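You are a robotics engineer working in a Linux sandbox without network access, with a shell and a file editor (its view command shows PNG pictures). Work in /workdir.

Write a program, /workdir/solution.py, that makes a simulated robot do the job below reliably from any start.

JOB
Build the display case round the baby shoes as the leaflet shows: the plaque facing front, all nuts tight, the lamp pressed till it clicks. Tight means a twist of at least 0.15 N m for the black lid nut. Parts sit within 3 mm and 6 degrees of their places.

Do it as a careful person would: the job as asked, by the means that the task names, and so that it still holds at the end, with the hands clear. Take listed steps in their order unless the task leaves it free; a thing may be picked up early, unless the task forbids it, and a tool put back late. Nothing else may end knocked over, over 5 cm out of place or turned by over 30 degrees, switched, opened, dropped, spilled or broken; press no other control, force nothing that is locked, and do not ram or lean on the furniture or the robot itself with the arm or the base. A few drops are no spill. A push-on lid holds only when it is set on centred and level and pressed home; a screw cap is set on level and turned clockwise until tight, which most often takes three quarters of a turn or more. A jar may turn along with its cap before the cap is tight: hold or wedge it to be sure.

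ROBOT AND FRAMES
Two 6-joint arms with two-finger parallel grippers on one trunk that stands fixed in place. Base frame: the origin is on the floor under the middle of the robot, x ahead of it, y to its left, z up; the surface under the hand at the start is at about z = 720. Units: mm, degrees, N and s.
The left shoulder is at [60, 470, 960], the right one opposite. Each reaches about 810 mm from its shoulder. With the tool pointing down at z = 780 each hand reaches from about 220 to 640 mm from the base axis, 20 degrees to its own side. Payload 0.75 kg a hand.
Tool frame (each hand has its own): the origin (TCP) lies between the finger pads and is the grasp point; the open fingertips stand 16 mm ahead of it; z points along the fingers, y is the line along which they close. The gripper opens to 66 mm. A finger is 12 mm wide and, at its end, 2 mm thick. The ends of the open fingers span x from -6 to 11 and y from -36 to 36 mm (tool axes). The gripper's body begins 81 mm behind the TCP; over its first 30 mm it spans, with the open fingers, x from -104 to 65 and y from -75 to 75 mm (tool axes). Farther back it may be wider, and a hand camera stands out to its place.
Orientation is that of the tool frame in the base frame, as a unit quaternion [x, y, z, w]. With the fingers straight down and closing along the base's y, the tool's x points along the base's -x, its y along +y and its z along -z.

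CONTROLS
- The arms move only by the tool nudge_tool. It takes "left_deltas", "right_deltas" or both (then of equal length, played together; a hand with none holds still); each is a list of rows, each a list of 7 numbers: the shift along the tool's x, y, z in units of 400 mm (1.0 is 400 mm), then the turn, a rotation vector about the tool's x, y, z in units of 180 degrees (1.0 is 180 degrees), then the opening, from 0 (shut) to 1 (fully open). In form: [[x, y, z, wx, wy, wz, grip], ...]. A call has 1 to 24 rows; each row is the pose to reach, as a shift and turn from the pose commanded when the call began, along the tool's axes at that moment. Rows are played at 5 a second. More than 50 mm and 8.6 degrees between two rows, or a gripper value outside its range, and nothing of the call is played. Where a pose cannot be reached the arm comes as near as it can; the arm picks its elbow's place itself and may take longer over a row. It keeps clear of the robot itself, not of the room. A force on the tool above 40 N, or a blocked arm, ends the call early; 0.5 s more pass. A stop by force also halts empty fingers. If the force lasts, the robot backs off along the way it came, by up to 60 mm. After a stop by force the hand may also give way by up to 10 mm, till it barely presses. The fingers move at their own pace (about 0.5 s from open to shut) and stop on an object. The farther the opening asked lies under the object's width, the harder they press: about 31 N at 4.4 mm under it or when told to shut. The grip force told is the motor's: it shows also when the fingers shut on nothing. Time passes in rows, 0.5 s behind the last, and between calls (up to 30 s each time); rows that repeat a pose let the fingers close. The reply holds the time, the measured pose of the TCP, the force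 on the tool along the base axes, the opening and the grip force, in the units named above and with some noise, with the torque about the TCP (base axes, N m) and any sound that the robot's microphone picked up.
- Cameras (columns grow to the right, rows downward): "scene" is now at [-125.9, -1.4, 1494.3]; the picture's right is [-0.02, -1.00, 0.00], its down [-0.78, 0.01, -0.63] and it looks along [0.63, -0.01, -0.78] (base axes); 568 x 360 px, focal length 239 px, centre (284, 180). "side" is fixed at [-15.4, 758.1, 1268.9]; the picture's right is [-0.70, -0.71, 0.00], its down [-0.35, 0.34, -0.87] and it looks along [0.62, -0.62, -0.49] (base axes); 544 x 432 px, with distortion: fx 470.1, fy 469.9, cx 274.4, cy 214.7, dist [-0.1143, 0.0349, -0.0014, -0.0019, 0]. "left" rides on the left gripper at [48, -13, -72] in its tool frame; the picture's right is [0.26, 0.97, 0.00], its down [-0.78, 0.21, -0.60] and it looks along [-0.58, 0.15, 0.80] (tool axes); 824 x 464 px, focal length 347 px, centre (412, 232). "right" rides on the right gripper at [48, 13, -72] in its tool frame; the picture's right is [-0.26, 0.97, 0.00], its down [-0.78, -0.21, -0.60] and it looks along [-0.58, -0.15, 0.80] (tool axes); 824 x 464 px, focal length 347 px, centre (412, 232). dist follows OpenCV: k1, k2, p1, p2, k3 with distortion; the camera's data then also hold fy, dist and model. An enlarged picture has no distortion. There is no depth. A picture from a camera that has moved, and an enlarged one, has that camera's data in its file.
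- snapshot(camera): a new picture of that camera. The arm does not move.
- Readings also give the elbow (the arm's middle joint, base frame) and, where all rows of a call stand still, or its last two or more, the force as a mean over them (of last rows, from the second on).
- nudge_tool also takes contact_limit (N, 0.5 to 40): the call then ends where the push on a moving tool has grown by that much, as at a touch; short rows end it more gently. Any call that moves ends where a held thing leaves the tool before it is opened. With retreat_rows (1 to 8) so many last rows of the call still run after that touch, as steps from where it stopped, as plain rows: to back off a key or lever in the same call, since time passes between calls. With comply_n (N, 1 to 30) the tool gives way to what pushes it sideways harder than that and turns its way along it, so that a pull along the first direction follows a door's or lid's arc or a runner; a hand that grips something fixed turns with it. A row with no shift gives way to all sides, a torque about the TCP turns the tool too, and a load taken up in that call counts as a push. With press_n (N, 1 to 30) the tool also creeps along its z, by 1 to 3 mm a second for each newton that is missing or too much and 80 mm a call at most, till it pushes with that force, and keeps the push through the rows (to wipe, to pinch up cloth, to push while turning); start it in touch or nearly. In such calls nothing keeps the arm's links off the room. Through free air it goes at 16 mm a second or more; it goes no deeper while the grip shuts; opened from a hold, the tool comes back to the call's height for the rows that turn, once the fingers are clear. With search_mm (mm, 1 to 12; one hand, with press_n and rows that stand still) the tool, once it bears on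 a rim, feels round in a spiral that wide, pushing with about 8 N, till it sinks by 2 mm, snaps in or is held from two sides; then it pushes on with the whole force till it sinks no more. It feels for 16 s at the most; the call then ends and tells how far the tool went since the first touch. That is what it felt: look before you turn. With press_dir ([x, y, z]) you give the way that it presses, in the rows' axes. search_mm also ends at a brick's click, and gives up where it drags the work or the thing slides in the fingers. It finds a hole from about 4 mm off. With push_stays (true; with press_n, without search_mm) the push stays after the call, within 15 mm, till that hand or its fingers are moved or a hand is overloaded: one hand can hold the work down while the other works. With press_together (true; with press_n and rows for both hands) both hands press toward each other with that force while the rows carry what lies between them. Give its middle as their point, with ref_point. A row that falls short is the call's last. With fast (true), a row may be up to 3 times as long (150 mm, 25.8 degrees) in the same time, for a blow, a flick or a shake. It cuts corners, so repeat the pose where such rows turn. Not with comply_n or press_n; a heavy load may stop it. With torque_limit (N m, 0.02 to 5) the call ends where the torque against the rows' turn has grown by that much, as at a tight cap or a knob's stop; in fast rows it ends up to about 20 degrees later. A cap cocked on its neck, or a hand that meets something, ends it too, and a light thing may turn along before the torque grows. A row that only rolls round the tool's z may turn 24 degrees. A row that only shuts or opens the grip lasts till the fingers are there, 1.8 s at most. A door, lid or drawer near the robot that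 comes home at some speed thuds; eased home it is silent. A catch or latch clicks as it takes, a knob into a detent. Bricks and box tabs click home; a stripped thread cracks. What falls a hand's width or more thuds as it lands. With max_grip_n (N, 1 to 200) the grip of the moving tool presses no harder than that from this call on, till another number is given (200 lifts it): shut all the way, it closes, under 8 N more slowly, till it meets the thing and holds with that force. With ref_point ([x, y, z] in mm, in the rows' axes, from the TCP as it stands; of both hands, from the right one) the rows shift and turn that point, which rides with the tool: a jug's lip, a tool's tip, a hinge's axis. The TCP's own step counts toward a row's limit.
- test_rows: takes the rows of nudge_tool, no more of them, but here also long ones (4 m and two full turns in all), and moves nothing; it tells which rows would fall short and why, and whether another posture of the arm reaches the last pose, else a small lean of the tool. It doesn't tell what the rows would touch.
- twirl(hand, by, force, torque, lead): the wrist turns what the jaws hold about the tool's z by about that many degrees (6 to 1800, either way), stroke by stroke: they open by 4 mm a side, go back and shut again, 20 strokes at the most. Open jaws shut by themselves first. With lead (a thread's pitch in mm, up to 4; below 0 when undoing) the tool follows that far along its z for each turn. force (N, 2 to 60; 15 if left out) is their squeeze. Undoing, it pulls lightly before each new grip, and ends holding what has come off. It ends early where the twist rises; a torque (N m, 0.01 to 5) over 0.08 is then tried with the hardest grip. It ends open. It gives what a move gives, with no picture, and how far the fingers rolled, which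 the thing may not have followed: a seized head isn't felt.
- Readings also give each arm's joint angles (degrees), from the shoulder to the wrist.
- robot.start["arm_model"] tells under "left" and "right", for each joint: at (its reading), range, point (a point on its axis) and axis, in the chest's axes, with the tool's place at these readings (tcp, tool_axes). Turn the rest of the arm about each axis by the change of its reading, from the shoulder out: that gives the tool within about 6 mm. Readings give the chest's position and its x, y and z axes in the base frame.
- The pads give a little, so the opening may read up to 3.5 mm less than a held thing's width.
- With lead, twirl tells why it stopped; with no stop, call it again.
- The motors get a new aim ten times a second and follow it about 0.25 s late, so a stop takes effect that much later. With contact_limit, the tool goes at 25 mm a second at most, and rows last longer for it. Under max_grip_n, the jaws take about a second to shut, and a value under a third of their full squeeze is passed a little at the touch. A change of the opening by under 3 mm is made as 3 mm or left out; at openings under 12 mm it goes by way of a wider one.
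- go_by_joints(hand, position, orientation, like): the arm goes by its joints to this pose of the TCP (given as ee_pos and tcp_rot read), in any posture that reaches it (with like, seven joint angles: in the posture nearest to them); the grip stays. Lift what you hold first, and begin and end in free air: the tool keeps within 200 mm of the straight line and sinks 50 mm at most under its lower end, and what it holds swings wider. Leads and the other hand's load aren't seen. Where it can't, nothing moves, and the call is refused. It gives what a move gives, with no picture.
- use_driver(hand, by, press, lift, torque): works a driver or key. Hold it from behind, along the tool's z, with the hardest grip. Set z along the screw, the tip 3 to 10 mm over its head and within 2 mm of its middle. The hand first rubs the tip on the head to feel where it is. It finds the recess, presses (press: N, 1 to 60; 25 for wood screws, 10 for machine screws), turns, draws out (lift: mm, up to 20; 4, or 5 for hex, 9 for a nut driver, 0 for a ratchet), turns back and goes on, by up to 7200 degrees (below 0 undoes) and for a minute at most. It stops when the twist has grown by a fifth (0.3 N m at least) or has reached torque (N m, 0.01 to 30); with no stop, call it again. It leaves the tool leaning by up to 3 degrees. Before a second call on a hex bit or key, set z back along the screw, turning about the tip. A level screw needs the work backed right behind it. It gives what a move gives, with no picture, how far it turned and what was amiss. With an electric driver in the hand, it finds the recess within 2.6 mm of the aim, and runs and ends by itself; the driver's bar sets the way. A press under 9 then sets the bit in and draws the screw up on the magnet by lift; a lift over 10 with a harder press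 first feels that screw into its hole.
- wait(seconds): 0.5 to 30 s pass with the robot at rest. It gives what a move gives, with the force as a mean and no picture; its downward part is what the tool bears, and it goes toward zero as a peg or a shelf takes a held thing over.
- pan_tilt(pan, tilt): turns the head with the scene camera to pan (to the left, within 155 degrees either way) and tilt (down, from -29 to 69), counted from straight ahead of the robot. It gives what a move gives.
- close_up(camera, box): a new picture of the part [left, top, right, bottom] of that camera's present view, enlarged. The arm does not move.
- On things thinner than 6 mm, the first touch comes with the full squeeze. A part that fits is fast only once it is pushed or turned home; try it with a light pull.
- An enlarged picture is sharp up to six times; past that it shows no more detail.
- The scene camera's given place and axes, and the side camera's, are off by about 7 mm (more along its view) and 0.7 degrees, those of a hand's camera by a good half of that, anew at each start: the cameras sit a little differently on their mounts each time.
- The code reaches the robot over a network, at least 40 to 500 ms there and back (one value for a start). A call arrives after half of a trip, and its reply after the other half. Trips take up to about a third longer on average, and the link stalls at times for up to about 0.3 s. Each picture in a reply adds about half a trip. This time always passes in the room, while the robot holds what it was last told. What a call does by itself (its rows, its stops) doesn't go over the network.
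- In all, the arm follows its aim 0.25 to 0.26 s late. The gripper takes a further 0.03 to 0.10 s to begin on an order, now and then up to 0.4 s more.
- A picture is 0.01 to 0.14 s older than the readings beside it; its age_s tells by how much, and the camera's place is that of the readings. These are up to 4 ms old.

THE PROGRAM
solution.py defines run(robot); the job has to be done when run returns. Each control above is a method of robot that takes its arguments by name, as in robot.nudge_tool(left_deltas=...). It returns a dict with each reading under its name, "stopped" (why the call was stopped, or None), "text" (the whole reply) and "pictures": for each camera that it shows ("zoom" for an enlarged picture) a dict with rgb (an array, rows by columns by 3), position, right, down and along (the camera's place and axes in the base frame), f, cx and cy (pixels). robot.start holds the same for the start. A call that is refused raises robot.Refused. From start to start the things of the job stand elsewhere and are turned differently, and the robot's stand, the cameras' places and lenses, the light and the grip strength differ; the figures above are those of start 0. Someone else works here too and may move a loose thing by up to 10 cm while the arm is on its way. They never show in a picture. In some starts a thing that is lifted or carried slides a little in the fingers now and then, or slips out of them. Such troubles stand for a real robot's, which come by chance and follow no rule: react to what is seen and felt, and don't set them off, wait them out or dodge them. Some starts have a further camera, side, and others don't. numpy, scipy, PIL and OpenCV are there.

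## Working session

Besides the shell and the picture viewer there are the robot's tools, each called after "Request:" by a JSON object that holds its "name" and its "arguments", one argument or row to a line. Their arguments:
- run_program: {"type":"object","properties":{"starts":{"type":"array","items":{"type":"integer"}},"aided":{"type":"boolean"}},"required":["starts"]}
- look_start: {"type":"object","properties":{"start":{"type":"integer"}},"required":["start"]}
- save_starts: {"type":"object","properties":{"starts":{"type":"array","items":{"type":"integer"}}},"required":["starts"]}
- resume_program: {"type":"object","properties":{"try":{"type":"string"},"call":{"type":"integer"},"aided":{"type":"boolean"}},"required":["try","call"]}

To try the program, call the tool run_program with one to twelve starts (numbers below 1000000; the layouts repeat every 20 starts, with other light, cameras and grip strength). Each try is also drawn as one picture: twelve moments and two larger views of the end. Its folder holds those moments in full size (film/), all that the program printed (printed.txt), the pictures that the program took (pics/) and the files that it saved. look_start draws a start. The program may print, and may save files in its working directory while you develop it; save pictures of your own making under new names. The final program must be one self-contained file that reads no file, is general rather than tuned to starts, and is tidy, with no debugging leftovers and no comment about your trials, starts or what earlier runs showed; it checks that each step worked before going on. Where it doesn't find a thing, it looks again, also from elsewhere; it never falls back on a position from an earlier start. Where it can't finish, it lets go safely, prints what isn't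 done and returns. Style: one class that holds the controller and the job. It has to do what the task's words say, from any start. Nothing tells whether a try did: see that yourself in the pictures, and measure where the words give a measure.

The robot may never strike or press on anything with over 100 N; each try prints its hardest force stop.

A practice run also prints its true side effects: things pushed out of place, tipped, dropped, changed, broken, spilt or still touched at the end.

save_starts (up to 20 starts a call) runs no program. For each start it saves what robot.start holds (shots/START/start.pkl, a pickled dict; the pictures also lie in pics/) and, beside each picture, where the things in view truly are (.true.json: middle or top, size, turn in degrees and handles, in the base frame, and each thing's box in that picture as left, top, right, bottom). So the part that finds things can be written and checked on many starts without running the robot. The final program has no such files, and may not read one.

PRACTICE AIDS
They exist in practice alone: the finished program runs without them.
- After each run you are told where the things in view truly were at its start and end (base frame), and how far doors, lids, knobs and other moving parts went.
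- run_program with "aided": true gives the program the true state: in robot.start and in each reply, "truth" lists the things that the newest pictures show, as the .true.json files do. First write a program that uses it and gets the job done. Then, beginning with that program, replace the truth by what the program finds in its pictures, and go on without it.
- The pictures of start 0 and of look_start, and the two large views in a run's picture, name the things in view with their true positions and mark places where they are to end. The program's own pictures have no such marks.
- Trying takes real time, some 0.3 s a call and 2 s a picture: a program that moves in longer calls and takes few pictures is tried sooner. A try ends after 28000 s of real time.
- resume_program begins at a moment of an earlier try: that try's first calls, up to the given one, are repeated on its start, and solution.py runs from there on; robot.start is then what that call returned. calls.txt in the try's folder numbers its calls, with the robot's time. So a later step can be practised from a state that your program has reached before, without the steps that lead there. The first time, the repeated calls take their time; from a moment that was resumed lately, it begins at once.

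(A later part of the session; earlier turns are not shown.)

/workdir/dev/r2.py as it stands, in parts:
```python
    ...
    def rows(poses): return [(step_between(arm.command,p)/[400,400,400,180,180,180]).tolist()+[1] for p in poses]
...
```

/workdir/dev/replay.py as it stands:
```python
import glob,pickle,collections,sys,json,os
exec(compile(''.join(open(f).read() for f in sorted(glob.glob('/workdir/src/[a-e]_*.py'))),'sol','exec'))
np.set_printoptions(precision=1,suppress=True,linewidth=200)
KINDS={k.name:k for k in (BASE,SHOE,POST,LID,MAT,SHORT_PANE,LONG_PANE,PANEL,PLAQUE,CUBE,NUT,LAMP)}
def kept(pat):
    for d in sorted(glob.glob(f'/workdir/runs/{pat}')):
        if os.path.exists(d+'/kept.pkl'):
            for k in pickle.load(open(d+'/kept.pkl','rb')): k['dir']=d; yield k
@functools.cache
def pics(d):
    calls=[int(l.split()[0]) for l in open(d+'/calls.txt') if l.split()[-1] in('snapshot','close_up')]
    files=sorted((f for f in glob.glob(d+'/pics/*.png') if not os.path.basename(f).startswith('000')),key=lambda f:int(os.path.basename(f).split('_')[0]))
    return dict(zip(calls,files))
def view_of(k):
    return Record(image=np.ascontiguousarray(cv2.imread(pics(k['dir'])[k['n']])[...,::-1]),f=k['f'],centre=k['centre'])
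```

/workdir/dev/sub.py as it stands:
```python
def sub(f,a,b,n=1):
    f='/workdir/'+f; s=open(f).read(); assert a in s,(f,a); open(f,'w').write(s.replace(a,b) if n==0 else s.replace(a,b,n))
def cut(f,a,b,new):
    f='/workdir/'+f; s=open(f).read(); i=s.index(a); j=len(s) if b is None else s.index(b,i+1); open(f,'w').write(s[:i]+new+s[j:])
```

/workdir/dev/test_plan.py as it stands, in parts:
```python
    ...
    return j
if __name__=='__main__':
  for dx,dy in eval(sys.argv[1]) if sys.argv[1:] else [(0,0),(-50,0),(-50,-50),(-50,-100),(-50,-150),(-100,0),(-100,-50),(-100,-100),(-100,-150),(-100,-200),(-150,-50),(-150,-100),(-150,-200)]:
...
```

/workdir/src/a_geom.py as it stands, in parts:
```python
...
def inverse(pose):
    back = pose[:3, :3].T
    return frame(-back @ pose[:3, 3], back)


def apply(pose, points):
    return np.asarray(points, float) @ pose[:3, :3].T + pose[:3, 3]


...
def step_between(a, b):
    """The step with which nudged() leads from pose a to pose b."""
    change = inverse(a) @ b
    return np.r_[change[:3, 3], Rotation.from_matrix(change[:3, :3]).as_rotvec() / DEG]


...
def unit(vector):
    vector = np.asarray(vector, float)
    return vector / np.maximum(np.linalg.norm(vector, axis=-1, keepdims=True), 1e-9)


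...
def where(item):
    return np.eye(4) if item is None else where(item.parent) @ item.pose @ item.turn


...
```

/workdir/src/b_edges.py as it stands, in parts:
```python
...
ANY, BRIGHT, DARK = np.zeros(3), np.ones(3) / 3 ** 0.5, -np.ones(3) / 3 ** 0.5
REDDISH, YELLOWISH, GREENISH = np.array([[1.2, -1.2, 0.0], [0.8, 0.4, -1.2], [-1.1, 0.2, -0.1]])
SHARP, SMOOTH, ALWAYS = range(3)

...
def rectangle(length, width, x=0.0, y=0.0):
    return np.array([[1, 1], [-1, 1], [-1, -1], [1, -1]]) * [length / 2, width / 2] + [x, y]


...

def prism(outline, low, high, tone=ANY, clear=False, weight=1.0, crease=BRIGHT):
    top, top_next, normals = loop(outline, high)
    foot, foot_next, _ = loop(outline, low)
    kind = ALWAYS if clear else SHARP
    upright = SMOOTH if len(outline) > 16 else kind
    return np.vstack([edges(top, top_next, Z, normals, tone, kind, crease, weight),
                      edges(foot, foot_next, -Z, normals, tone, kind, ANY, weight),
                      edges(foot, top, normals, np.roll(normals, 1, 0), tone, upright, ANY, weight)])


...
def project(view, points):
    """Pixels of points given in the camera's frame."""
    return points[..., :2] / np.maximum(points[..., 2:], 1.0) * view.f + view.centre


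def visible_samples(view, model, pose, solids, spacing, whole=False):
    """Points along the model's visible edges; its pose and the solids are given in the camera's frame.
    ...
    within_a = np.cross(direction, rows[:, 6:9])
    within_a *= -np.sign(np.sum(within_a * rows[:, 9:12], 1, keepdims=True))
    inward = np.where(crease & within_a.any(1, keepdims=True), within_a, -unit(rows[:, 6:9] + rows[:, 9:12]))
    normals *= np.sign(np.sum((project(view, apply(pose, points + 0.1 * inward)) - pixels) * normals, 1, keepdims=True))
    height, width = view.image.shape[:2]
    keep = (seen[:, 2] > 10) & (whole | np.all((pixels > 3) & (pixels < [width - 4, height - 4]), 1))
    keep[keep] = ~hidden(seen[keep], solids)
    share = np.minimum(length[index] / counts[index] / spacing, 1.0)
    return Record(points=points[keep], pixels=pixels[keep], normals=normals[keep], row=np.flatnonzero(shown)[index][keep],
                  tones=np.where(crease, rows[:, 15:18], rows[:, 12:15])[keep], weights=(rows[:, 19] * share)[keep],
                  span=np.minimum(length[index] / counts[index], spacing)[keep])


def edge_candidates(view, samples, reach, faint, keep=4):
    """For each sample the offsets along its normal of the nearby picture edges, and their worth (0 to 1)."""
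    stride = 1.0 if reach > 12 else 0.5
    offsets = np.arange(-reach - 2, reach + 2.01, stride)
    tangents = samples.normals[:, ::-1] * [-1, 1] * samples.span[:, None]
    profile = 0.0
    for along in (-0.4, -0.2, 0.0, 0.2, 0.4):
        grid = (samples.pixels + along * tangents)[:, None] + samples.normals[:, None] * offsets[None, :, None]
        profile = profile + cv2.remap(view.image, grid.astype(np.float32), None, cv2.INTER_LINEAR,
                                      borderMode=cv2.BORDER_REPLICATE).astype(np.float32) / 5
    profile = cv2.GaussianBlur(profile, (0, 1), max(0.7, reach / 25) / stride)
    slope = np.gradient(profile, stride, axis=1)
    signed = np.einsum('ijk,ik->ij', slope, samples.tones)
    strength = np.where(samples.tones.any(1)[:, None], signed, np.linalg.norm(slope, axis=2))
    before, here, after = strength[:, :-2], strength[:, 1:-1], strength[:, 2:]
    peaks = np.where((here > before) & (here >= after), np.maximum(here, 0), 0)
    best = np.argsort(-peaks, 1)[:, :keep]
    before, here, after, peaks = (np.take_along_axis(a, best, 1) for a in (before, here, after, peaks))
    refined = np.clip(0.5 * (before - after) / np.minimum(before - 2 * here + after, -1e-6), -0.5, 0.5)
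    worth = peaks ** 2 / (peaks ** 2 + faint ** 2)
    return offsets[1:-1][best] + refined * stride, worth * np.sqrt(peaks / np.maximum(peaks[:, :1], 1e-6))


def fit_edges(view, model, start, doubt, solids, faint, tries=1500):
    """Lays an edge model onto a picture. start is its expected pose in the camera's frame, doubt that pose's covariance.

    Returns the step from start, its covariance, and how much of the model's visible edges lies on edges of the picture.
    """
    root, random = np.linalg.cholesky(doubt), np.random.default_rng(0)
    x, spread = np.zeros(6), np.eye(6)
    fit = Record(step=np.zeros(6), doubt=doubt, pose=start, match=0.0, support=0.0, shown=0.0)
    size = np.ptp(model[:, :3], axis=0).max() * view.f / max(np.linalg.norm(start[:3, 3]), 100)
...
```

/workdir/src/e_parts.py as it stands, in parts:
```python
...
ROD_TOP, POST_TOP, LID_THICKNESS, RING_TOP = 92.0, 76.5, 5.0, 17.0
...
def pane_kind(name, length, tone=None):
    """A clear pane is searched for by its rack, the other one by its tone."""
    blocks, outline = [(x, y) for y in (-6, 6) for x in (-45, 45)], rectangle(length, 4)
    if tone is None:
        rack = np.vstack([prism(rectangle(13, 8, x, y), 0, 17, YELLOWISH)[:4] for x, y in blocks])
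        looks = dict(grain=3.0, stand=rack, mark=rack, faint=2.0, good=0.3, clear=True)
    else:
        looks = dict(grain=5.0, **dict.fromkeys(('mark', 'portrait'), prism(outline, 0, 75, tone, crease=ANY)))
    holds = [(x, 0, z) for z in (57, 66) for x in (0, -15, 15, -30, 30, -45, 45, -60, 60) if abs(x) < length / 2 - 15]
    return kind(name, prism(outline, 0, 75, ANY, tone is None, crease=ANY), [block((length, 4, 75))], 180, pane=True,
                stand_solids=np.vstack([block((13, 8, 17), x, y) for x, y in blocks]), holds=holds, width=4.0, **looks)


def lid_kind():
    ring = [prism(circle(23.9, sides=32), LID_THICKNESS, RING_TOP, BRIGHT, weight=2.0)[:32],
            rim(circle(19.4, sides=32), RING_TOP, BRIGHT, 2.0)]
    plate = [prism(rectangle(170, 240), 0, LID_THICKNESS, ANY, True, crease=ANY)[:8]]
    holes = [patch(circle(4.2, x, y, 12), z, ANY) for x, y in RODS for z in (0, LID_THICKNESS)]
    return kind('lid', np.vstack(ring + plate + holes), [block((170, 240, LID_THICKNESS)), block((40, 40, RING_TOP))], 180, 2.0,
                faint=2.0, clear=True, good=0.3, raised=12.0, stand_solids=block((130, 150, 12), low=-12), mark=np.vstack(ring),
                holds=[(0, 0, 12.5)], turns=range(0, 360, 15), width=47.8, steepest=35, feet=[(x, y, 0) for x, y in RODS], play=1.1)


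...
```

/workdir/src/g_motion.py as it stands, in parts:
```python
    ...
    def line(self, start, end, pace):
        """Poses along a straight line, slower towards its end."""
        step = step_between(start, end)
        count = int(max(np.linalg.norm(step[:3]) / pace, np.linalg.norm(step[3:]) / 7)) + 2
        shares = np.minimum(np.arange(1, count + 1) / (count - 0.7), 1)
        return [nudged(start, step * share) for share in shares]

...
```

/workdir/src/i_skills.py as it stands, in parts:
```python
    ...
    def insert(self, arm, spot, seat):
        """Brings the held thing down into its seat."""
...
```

View /tmp/a.png

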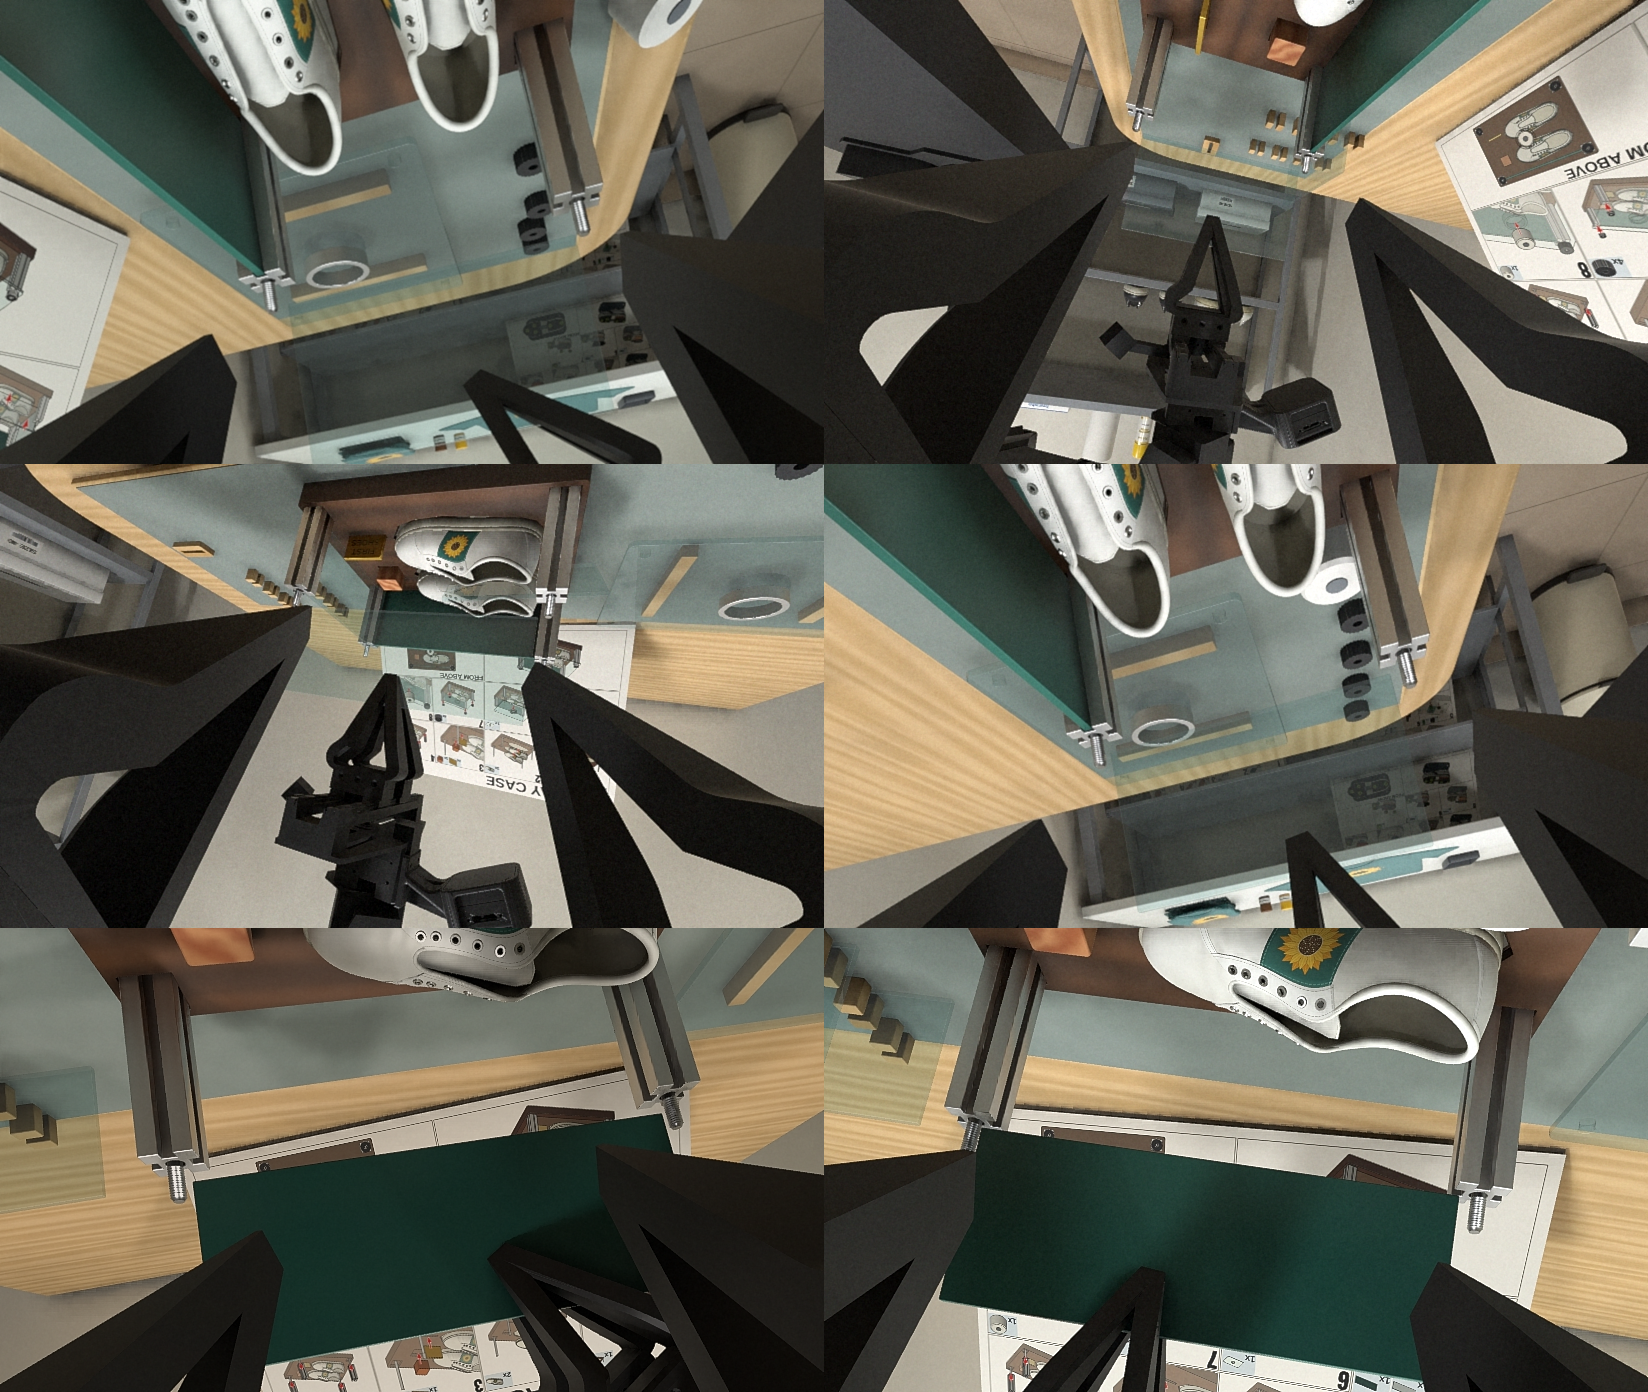

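```bash
cd /workdir && cat > /tmp/p2.py <<'E'
import sys; sys.path.insert(0,'/workdir/dev')
from replay import *
np.set_printoptions(precision=3)
res=collections.defaultdict(list)
for k in kept('017_start2*'):
    if k['name'] not in('short pane','long pane','lid') or k['match']<0.55: continue
    sort=KINDS[k['name']]
    eye=unit(inverse(k['pose'])[:3,3]); face=abs(eye[2] if k['name']=='lid' else eye[1])
    if face<0.3: continue
    v=view_of(k)
    if k['name']=='lid': m=prism(rectangle(170,240),0,5)[:8]
    else: m=prism(rectangle(sort.solids[...,0].max()*2,4),0,75)
    m=m.copy(); m[:,18]=SMOOTH
    s=visible_samples(v,m,k['pose'],k['solids'].astype(float),10)
    if len(s.points)<10: continue
    w=5*v.f/np.linalg.norm(k['pose'][:3,3])*0.8
    offs=np.array([-4,-3,-2,3+w,4+w,5+w]); t=s.normals[:,::-1]*[-1,1]*s.span[:,None]
    P=0
    for a in (-.4,-.2,0,.2,.4):
        g=(s.pixels+a*t)[:,None]+s.normals[:,None]*offs[None,:,None]
        P=P+cv2.remap(v.image,g.astype(np.float32),None,cv2.INTER_LINEAR).astype(float)/5
    o,i=P[:,:3].mean(1),P[:,3:].mean(1)
    flat=(np.ptp(P[:,:3],axis=1).max(1)<6)&(np.ptp(P[:,3:],axis=1).max(1)<6)
    for a,b in zip(o[flat],i[flat]): res[k['dir'][-3:],k['cam']=='scene',k['name']=='lid'].append(np.r_[a,b,face])
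for key,r in sorted(res.items()):
    r=np.array(r); d=np.log(r[:,3:6]+3)-np.log(r[:,:3]+3); L=r[:,:3].mean(1)
    print(key,len(r),*[f'{lo}-{hi}: n{((L>=lo)&(L<hi)).sum()} {np.median(d[(L>=lo)&(L<hi)],0)}' for lo,hi in((20,70),(70,140),(140,256)) if ((L>=lo)&(L<hi)).sum()>8], 'chroma iqr',np.percentile(d[:,0]-d[:,1:].mean(1),[10,25,50,75,90]))
E
python3 /tmp/p2.py
```

```text
('201', False, False) 1946 20-70: n810 [0.161 0.24  0.282] 70-140: n823 [-0.119 -0.049 -0.047] 140-256: n304 [-0.174 -0.097 -0.088] chroma iqr [-0.267 -0.125 -0.084 -0.059  0.076]
('201', False, True) 423 20-70: n47 [1.043 1.169 1.285] 70-140: n77 [-0.034  0.057  0.102] 140-256: n290 [-0.064 -0.01   0.021] chroma iqr [-0.398 -0.184 -0.059 -0.049 -0.041]
('201', True, False) 267 20-70: n34 [0.146 0.245 0.343] 70-140: n187 [-0.143 -0.078 -0.072] 140-256: n42 [-0.191 -0.139 -0.149] chroma iqr [-0.15  -0.097 -0.067 -0.038 -0.006]
('201', True, True) 247 20-70: n23 [0.336 0.459 0.599] 70-140: n91 [0.231 0.327 0.393] 140-256: n133 [-0.043  0.004  0.014] chroma iqr [-0.187 -0.152 -0.055 -0.049 -0.021]
('203', False, False) 1765 20-70: n586 [0.24  0.266 0.329] 70-140: n837 [-0.098 -0.023 -0.017] 140-256: n335 [-0.185 -0.114 -0.108] chroma iqr [-0.236 -0.138 -0.076 -0.048  0.089]
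('203', False, True) 504 20-70: n31 [0.881 1.042 1.162] 70-140: n146 [0.002 0.044 0.062] 140-256: n325 [-0.061 -0.004  0.011] chroma iqr [-0.128 -0.113 -0.057 -0.05  -0.043]
('203', True, False) 316 20-70: n95 [0.105 0.162 0.25 ] 70-140: n198 [-0.177 -0.103 -0.096] 140-256: n20 [-0.299 -0.272 -0.28 ] chroma iqr [-0.193 -0.147 -0.084 -0.039  0.096]
('203', True, True) 366 20-70: n11 [0.473 0.573 0.745] 70-140: n222 [-0.014  0.037  0.058] 140-256: n133 [-0.071 -0.011  0.012] chroma iqr [-0.237 -0.132 -0.055 -0.05  -0.044]
('205', False, False) 1522 20-70: n549 [0.116 0.213 0.292] 70-140: n804 [-0.134 -0.067 -0.067] 140-256: n146 [-0.202 -0.125 -0.118] chroma iqr [-0.312 -0.171 -0.086 -0.049  0.039]
('205', False, True) 370 20-70: n34 [1.186 1.283 1.337] 70-140: n148 [-0.028  0.032  0.052] 140-256: n168 [-0.139 -0.032  0.015] chroma iqr [-0.324 -0.161 -0.067 -0.05  -0.004]
('205', True, False) 351 20-70: n74 [0.175 0.297 0.396] 70-140: n248 [-0.151 -0.07  -0.084] 140-256: n28 [-0.234 -0.179 -0.198] chroma iqr [-0.213 -0.112 -0.065 -0.024  0.1  ]
('205', True, True) 251 20-70: n18 [0.308 0.468 0.639] 70-140: n141 [0.019 0.064 0.081] 140-256: n92 [-0.056 -0.006  0.007] chroma iqr [-0.168 -0.113 -0.055 -0.05  -0.039]
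('207', False, False) 2233 20-70: n791 [0.181 0.237 0.296] 70-140: n1110 [-0.121 -0.064 -0.065] 140-256: n315 [-0.208 -0.131 -0.11 ] chroma iqr [-0.239 -0.107 -0.073 -0.043  0.069]
('207', False, True) 349 20-70: n10 [0.452 0.773 1.132] 70-140: n154 [-0.056  0.001  0.042] 140-256: n185 [-0.168 -0.06   0.028] chroma iqr [-0.422 -0.376 -0.066 -0.056 -0.049]
('207', True, False) 400 20-70: n99 [0.041 0.122 0.164] 70-140: n270 [-0.164 -0.12  -0.131] 140-256: n21 [-0.551 -0.487 -0.512] chroma iqr [-0.15  -0.098 -0.059  0.004  0.089]
('207', True, True) 329 20-70: n56 [0.329 0.432 0.487] 70-140: n255 [-0.044  0.003  0.025] 140-256: n18 [-0.119 -0.006  0.044] chroma iqr [-0.159 -0.102 -0.056 -0.047 -0.033]
('212', False, False) 1656 20-70: n506 [0.191 0.268 0.335] 70-140: n859 [-0.097 -0.046 -0.053] 140-256: n237 [-0.182 -0.112 -0.115] chroma iqr [-0.218 -0.108 -0.069 -0.029  0.077]
('212', False, True) 280 20-70: n18 [1.016 1.024 1.004] 70-140: n43 [-0.023  0.067  0.103] 140-256: n219 [-0.172 -0.076  0.018] chroma iqr [-0.428 -0.39  -0.077 -0.056 -0.022]
('212', True, False) 279 20-70: n69 [0.09  0.191 0.278] 70-140: n153 [-0.199 -0.093 -0.083] 140-256: n49 [-0.233 -0.155 -0.162] chroma iqr [-0.192 -0.138 -0.08  -0.055  0.119]
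('212', True, True) 240 20-70: n10 [0.313 0.603 0.755] 70-140: n118 [0.013 0.064 0.082] 140-256: n112 [-0.197 -0.059  0.016] chroma iqr [-0.337 -0.154 -0.054  0.006  0.062]
('213', False, False) 2151 20-70: n746 [0.155 0.226 0.285] 70-140: n1073 [-0.069  0.008  0.018] 140-256: n322 [-0.179 -0.101 -0.095] chroma iqr [-0.243 -0.139 -0.088 -0.059  0.017]
('213', False, True) 374 70-140: n70 [-0.045  0.051  0.101] 140-256: n283 [-0.074 -0.008  0.022] chroma iqr [-0.238 -0.151 -0.111 -0.052 -0.044]
('213', True, False) 359 20-70: n100 [0.039 0.189 0.247] 70-140: n239 [-0.165 -0.094 -0.096] 140-256: n13 [-0.238 -0.174 -0.186] chroma iqr [-0.186 -0.132 -0.076 -0.049  0.078]
('213', True, True) 266 20-70: n33 [0.311 0.461 0.658] 70-140: n213 [-0.014  0.032  0.047] 140-256: n20 [-0.157 -0.05   0.054] chroma iqr [-0.246 -0.141 -0.057 -0.049 -0.035]
('218', False, False) 3464 20-70: n1054 [0.186 0.26  0.334] 70-140: n1339 [-0.1   -0.026 -0.017] 140-256: n1062 [-0.168 -0.091 -0.086] chroma iqr [-0.191 -0.131 -0.082 -0.062 -0.001]
('218', False, True) 643 70-140: n117 [0.008 0.07  0.098] 140-256: n525 [-0.089 -0.031  0.014] chroma iqr [-0.402 -0.164 -0.061 -0.053 -0.047]
('218', True, False) 929 20-70: n61 [0.341 0.278 0.361] 70-140: n542 [-0.102 -0.08  -0.086] 140-256: n320 [-0.186 -0.12  -0.122] chroma iqr [-0.117 -0.068 -0.044 -0.003  0.016]
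('218', True, True) 204 70-140: n57 [0.121 0.238 0.282] 140-256: n142 [-0.06  -0.008  0.027] chroma iqr [-0.199 -0.136 -0.05  -0.036  0.05 ]
('220', False, False) 2376 20-70: n999 [0.138 0.161 0.237] 70-140: n1046 [-0.131 -0.058 -0.06 ] 140-256: n301 [-0.19  -0.114 -0.11 ] chroma iqr [-0.255 -0.149 -0.081 -0.054  0.157]
('220', False, True) 358 20-70: n25 [0.506 0.803 1.172] 70-140: n119 [-0.028  0.028  0.09 ] 140-256: n214 [-0.212 -0.087  0.045] chroma iqr [-0.44  -0.408 -0.157 -0.063 -0.051]
('220', True, False) 416 20-70: n126 [0.067 0.083 0.156] 70-140: n275 [-0.175 -0.084 -0.065] 140-256: n10 [-0.239 -0.16  -0.167] chroma iqr [-0.19  -0.144 -0.093 -0.059  0.004]
('220', True, True) 213 20-70: n11 [0.258 0.37  0.43 ] 70-140: n172 [0.01  0.057 0.078] 140-256: n30 [-0.165 -0.083  0.053] chroma iqr [-0.246 -0.152 -0.054 -0.042  0.056]
```

```bash
cd /workdir && cat > /tmp/p3.py <<'E'
import sys; sys.path.insert(0,'/workdir/dev')
from replay import *
tiles=[]
for d in ('201','207','212','213','218','220'):
  for name in ('short pane','long pane'):
    ks=[k for k in kept('017_start'+d) if k['name']==name and k['held'] and k['cam']!='scene' and k['f']>380]
    k=ks[0]; v=view_of(k); h=KINDS[name].solids[...,0].max()
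    row=[]
    for c in ((h,0,0),(-h,0,0),(h,0,75),(-h,0,75)):
        p=project(v,apply(k['pose'],c)).round().astype(int)
        im=np.pad(v.image[...,::-1],((100,100),(100,100),(0,0)))
        p=np.clip(p+100,34,np.array(im.shape[1::-1])-35)
        t=cv2.resize(im[p[1]-34:p[1]+34,p[0]-34:p[0]+34],None,fx=3,fy=3,interpolation=cv2.INTER_CUBIC).astype(float)
        t=np.clip((t-t.mean())*1.8+128,0,255).astype(np.uint8)
        row.append(t)
    cv2.putText(row[0],f'{d} {k["n"]} {k["match"]:.2f}',(2,14),0,.5,(0,0,255),1)
    tiles.append(np.hstack(row))
cv2.imwrite('/tmp/a.png',np.vstack([np.hstack(tiles[i:i+2]) for i in range(0,12,2)]))
E
python3 /tmp/p3.py
```

```text
(no output)
```

View /tmp/a.png

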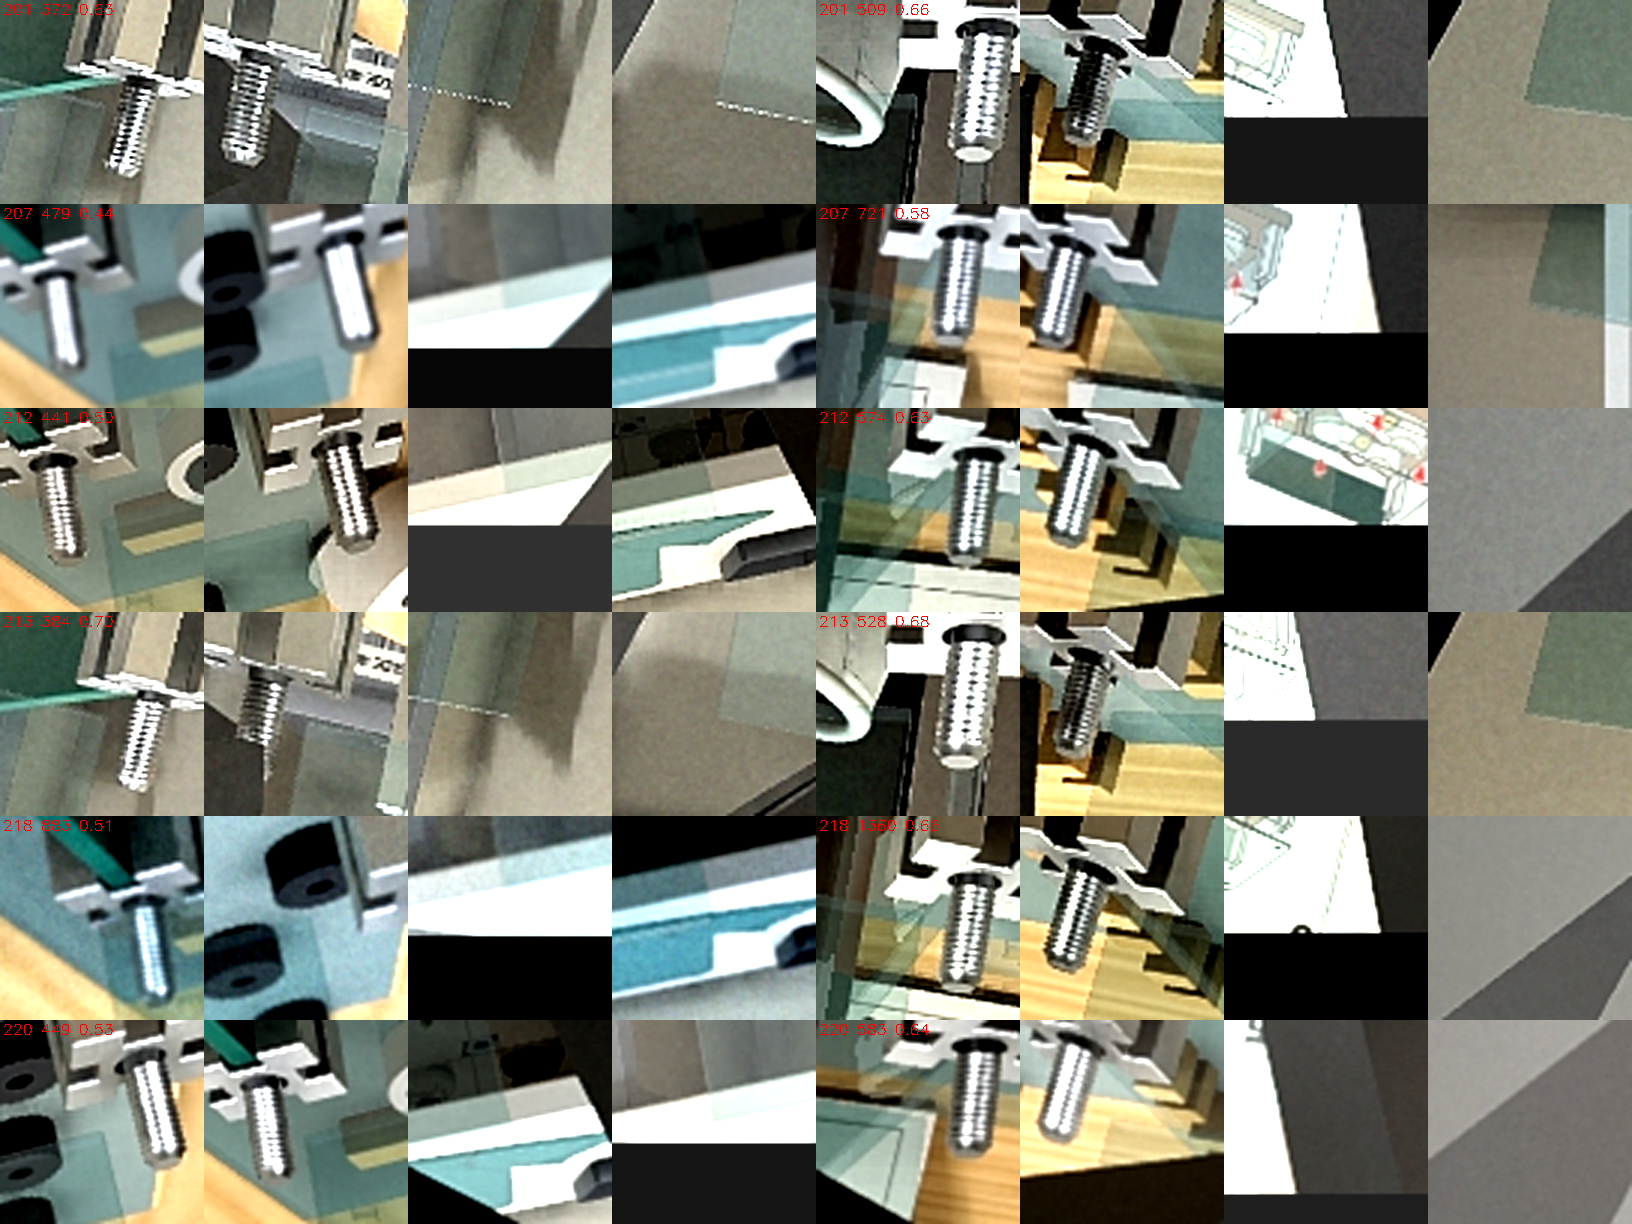

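```bash
cd /workdir && cp -r src src_old4 && cat > /tmp/e1.py <<'E'
import sys; sys.path.insert(0,'/workdir/dev')
from sub import *
sub('src/b_edges.py',"SHARP, SMOOTH, ALWAYS = range(3)","""# An edge shows wherever one of its faces does, only on the outline, always, or as the outline of tinted glass.
SHARP, SMOOTH, ALWAYS, TINTED = range(4)""")
sub('src/b_edges.py',"""def prism(outline, low, high, tone=ANY, clear=False, weight=1.0, crease=BRIGHT):""","""def prism(outline, low, high, tone=ANY, kind=SHARP, weight=1.0, crease=BRIGHT):""")
sub('src/b_edges.py',"""    kind = ALWAYS if clear else SHARP
""","")
sub('src/b_edges.py',"""row=np.flatnonzero(shown)[index][keep],""","""tinted=rows[keep, 18] == TINTED,""")
cut('src/b_edges.py',"def edge_candidates(","def fit_edges(",'''def tint_steps(profile, stride, width):
    """How steeply each profile turns blue-green, and how well the colours on both sides suit a sheet of tinted glass."""
    logs = np.log(profile + 8)
    redness, light = logs @ [1, -0.5, -0.5], logs.mean(2)
    ahead, behind = (np.clip(np.arange(profile.shape[1]) + round(side * width / stride), 0, profile.shape[1] - 1) for side in (1, -1))
    dimming = np.log(0.75 + 24.5 / np.exp(light[:, behind]))
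    misfit = (light[:, ahead] - light[:, behind] - dimming) / (0.1 + 0.5 * np.abs(dimming))
    excess = np.maximum(redness[:, behind] - redness[:, ahead] - 0.14, 0) / 0.08
    return -np.gradient(redness, stride, axis=1) * 300 * width / 2, np.exp(-0.5 * (misfit ** 2 + excess ** 2))


def edge_candidates(view, samples, reach, faint, keep=4):
    """For each sample the offsets along its normal of the nearby picture edges, and their worth (0 to 1)."""
    stride, blur = 1.0 if reach > 12 else 0.5, max(1.0 if samples.tinted.any() else 0.7, reach / 25)
    offsets = np.arange(-reach - 2, reach + 2.01, stride)
    tangents = samples.normals[:, ::-1] * [-1, 1] * samples.span[:, None]
    profile, alongs = 0.0, np.linspace(-0.4, 0.4, 9 if samples.tinted.any() else 5)
    for along in alongs:
        grid = (samples.pixels + along * tangents)[:, None] + samples.normals[:, None] * offsets[None, :, None]
        profile = profile + cv2.remap(view.image, grid.astype(np.float32), None, cv2.INTER_LINEAR,
                                      borderMode=cv2.BORDER_REPLICATE).astype(np.float32) / len(alongs)
    profile = cv2.GaussianBlur(profile, (0, 1), blur / stride)
    slope = np.gradient(profile, stride, axis=1)
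    signed = np.einsum('ijk,ik->ij', slope, samples.tones)
    strength, suits = np.where(samples.tones.any(1)[:, None], signed, np.linalg.norm(slope, axis=2)), np.ones(signed.shape)
    strength[samples.tinted], suits[samples.tinted] = tint_steps(profile[samples.tinted], stride, 2 * blur)
    before, here, after = strength[:, :-2], strength[:, 1:-1], strength[:, 2:]
    peaks = np.where((here > before) & (here >= after), np.maximum(here, 0), 0) * suits[:, 1:-1]
    best = np.argsort(-peaks, 1)[:, :keep]
    before, here, after, peaks = (np.take_along_axis(a, best, 1) for a in (before, here, after, peaks))
    refined = np.clip(0.5 * (before - after) / np.minimum(before - 2 * here + after, -1e-6), -0.5, 0.5)
    worth = peaks ** 2 / (peaks ** 2 + faint ** 2)
    return offsets[1:-1][best] + refined * stride, worth * np.sqrt(peaks / np.maximum(peaks[:, :1], 1e-6))


''')
sub('src/e_parts.py',"prism(outline, 0, 75, ANY, tone is None, crease=ANY)","prism(outline, 0, 75, ANY, TINTED if tone is None else SHARP, crease=ANY)")
sub('src/e_parts.py',"0, LID_THICKNESS, ANY, True, crease=ANY)","0, LID_THICKNESS, ANY, ALWAYS, crease=ANY)")
E
python3 /tmp/e1.py; grep -n "\.row\b" src/*.py dev/*.py; cat > /tmp/p4.py <<'E'
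import sys; sys.path.insert(0,'/workdir/dev')
from replay import *
res=collections.defaultdict(list); out=[]
for k in kept('017_start2*'):
    if k['name'] not in('short pane','long pane'): continue
    sort=KINDS[k['name']]; v=view_of(k)
    face=abs(unit(inverse(k['pose'])[:3,3])[1])
    f=fit_edges(v,sort.model,k['start'],k['prior'],k['solids'].astype(float),sort.faint)
    key=('scene' if k['cam']=='scene' else 'hand','face' if face>.3 else 'edge','held' if k['held'] else 'free')
    res[key].append(np.r_[k['match'],f.match,f.shown,step_between(k['start'],k['pose']),f.step]); out.append((k['dir'][-3:],k['n'],key,k['match'],f.match,f.step,f.shown))
for key,r in sorted(res.items()):
    r=np.array(r); print(key,len(r),'old',np.percentile(r[:,0],[10,50,90])*100,'new',np.percentile(r[:,1],[10,50,90])*100,'shown',np.median(r[:,2]))
    print('    old mean',np.median(r[:,3:9],0),'mad',1.5*np.median(np.abs(r[:,3:9]-np.median(r[:,3:9],0)),0),' new',np.median(r[:,9:],0),1.5*np.median(np.abs(r[:,9:]-np.median(r[:,9:],0)),0))
pickle.dump(out,open('/tmp/p4.pkl','wb'))
E
time python3 /tmp/p4.py
```

```text
('hand', 'edge', 'free') 87 old [58.2 68.6 86.4] new [23.4 46.1 68.2] shown 44.443114842181835
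    old mean [ 0.  -0.1 -0.   0.1 -0.   0. ] mad [0.4 0.6 1.  0.2 0.2 0.2]  new [ 0.  -0.1  0.1  0.1 -0.   0. ] [0.1 0.5 0.3 0.2 0.2 0.2]
('hand', 'edge', 'held') 477 old [46.6 78.2 87.3] new [13.1 36.  61.9] shown 31.944389191255965
    old mean [ 0.   0.  -1.9  0.  -0.4 -0. ] mad [0.1 0.2 2.1 0.2 1.3 0.1]  new [-0.  -0.  -0.3  0.  -0.6 -0. ] [0.1 0.1 1.4 0.1 1.7 0.1]
('hand', 'face', 'free') 28 old [57.1 72.7 77.3] new [25.7 56.7 83.1] shown 60.310779739432654
    old mean [ 0.   0.6  0.4 -0.2 -0.1  0.1] mad [0.1 1.  0.8 0.8 0.2 0.3]  new [-0.   0.2 -0.2  0.  -0.1  0.1] [0.  0.4 0.7 0.6 0.3 0.5]
('hand', 'face', 'held') 351 old [47.  65.8 78.6] new [31.6 58.6 74.2] shown 70.98680311734462
    old mean [-0.1  0.3  0.2 -0.   0.   0. ] mad [0.5 1.  0.5 0.2 0.2 0.1]  new [-0.   0.1  0.1  0.  -0.  -0. ] [0.6 0.7 0.7 0.2 0.3 0.1]
('scene', 'edge', 'free') 16 old [36.5 68.2 80.4] new [ 2.1 22.2 47.2] shown 14.558791369975015
    old mean [ 0.  -0.2  0.4 -0.  -0.1 -0. ] mad [0.3 0.6 0.5 0.4 0.3 0.2]  new [-0.  -0.   0.3  0.  -0.  -0. ] [0.1 0.8 0.5 0.2 0.3 0. ]
('scene', 'edge', 'held') 241 old [59.6 71.1 82. ] new [16.  41.6 70.2] shown 19.0
    old mean [ 0.1 -0.   0.4  0.  -0.1 -0. ] mad [0.8 0.3 0.9 0.1 0.6 0.1]  new [-0.  -0.   0.5  0.   0.2  0. ] [0.7 0.2 0.8 0.1 0.7 0.1]
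('scene', 'face', 'free') 10 old [60.  64.8 70.2] new [40.1 46.4 65.7] shown 33.79203653105908
    old mean [-0.  -0.4 -0.1  0.1 -0.  -0.1] mad [0.1 0.8 0.3 0.4 0.  0.2]  new [-0.   0.6  0.4  0.3  0.  -0. ] [0.  1.1 0.7 0.1 0.  0.2]
('scene', 'face', 'held') 144 old [56.1 67.4 76.1] new [19.2 52.  73.2] shown 38.33399210893381
    old mean [-0.2  0.4  0.6 -0.  -0.1  0. ] mad [0.4 1.  1.2 0.2 0.1 0.1]  new [-0.1  0.1  0.4  0.  -0.   0. ] [0.3 0.6 1.  0.1 0.1 0.1]
real	0m33.468s
user	0m52.591s
sys	0m1.071s
```

```bash
cd /workdir && cat > dev/showfit.py <<'E'
import sys; sys.path.insert(0,'/workdir/dev')
from replay import *
def draw(k,model=None,prior=None,crop=True):
    sort=KINDS[k['name']]; v=view_of(k); model=sort.model if model is None else model; so=k['solids'].astype(float)
    f=fit_edges(v,model,k['start'],k['prior'] if prior is None else prior,so,sort.faint)
    im=np.ascontiguousarray(v.image[...,::-1]); s=visible_samples(v,model,f.pose,so,10)
    if len(s.points):
        o,w=edge_candidates(v,s,4,sort.faint); sup=(w*np.exp(-o**2/2)).max(1)
        for p,n,u in zip(s.pixels,s.normals,sup):
            cv2.line(im,tuple((p-8*n).round().astype(int)),tuple((p-2*n).round().astype(int)),(0,int(255*u),int(255*(1-u))),2)
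    cv2.putText(im,f"{k['dir'][-3:]} {k['n']} {k['match']:.2f}>{f.match:.2f} {f.step}",(4,20),0,.6,(255,0,255),2)
    return np.pad(im,((0,464-im.shape[0]),(0,824-im.shape[1]),(0,0))),f
def sheet(ims,cols=2,sc=1):
    while len(ims)%cols: ims.append(np.zeros_like(ims[0]))
    cv2.imwrite('/tmp/a.jpg',cv2.resize(np.vstack([np.hstack(ims[i:i+cols]) for i in range(0,len(ims),cols)]),None,fx=sc,fy=sc,interpolation=cv2.INTER_AREA),[1,92])
if __name__=='__main__':
    ims=[]
    for a in sys.argv[2:]:
        d,n=a.split(':'); ims+=[draw(k)[0] for k in kept('*_start'+d) if k['n']==int(n) and sys.argv[1] in k['name']][:1]
    sheet(ims)
E
python3 dev/showfit.py pane 205:487 205:489 207:479 212:574 220:449 218:1360
```

```text
(no output)
```

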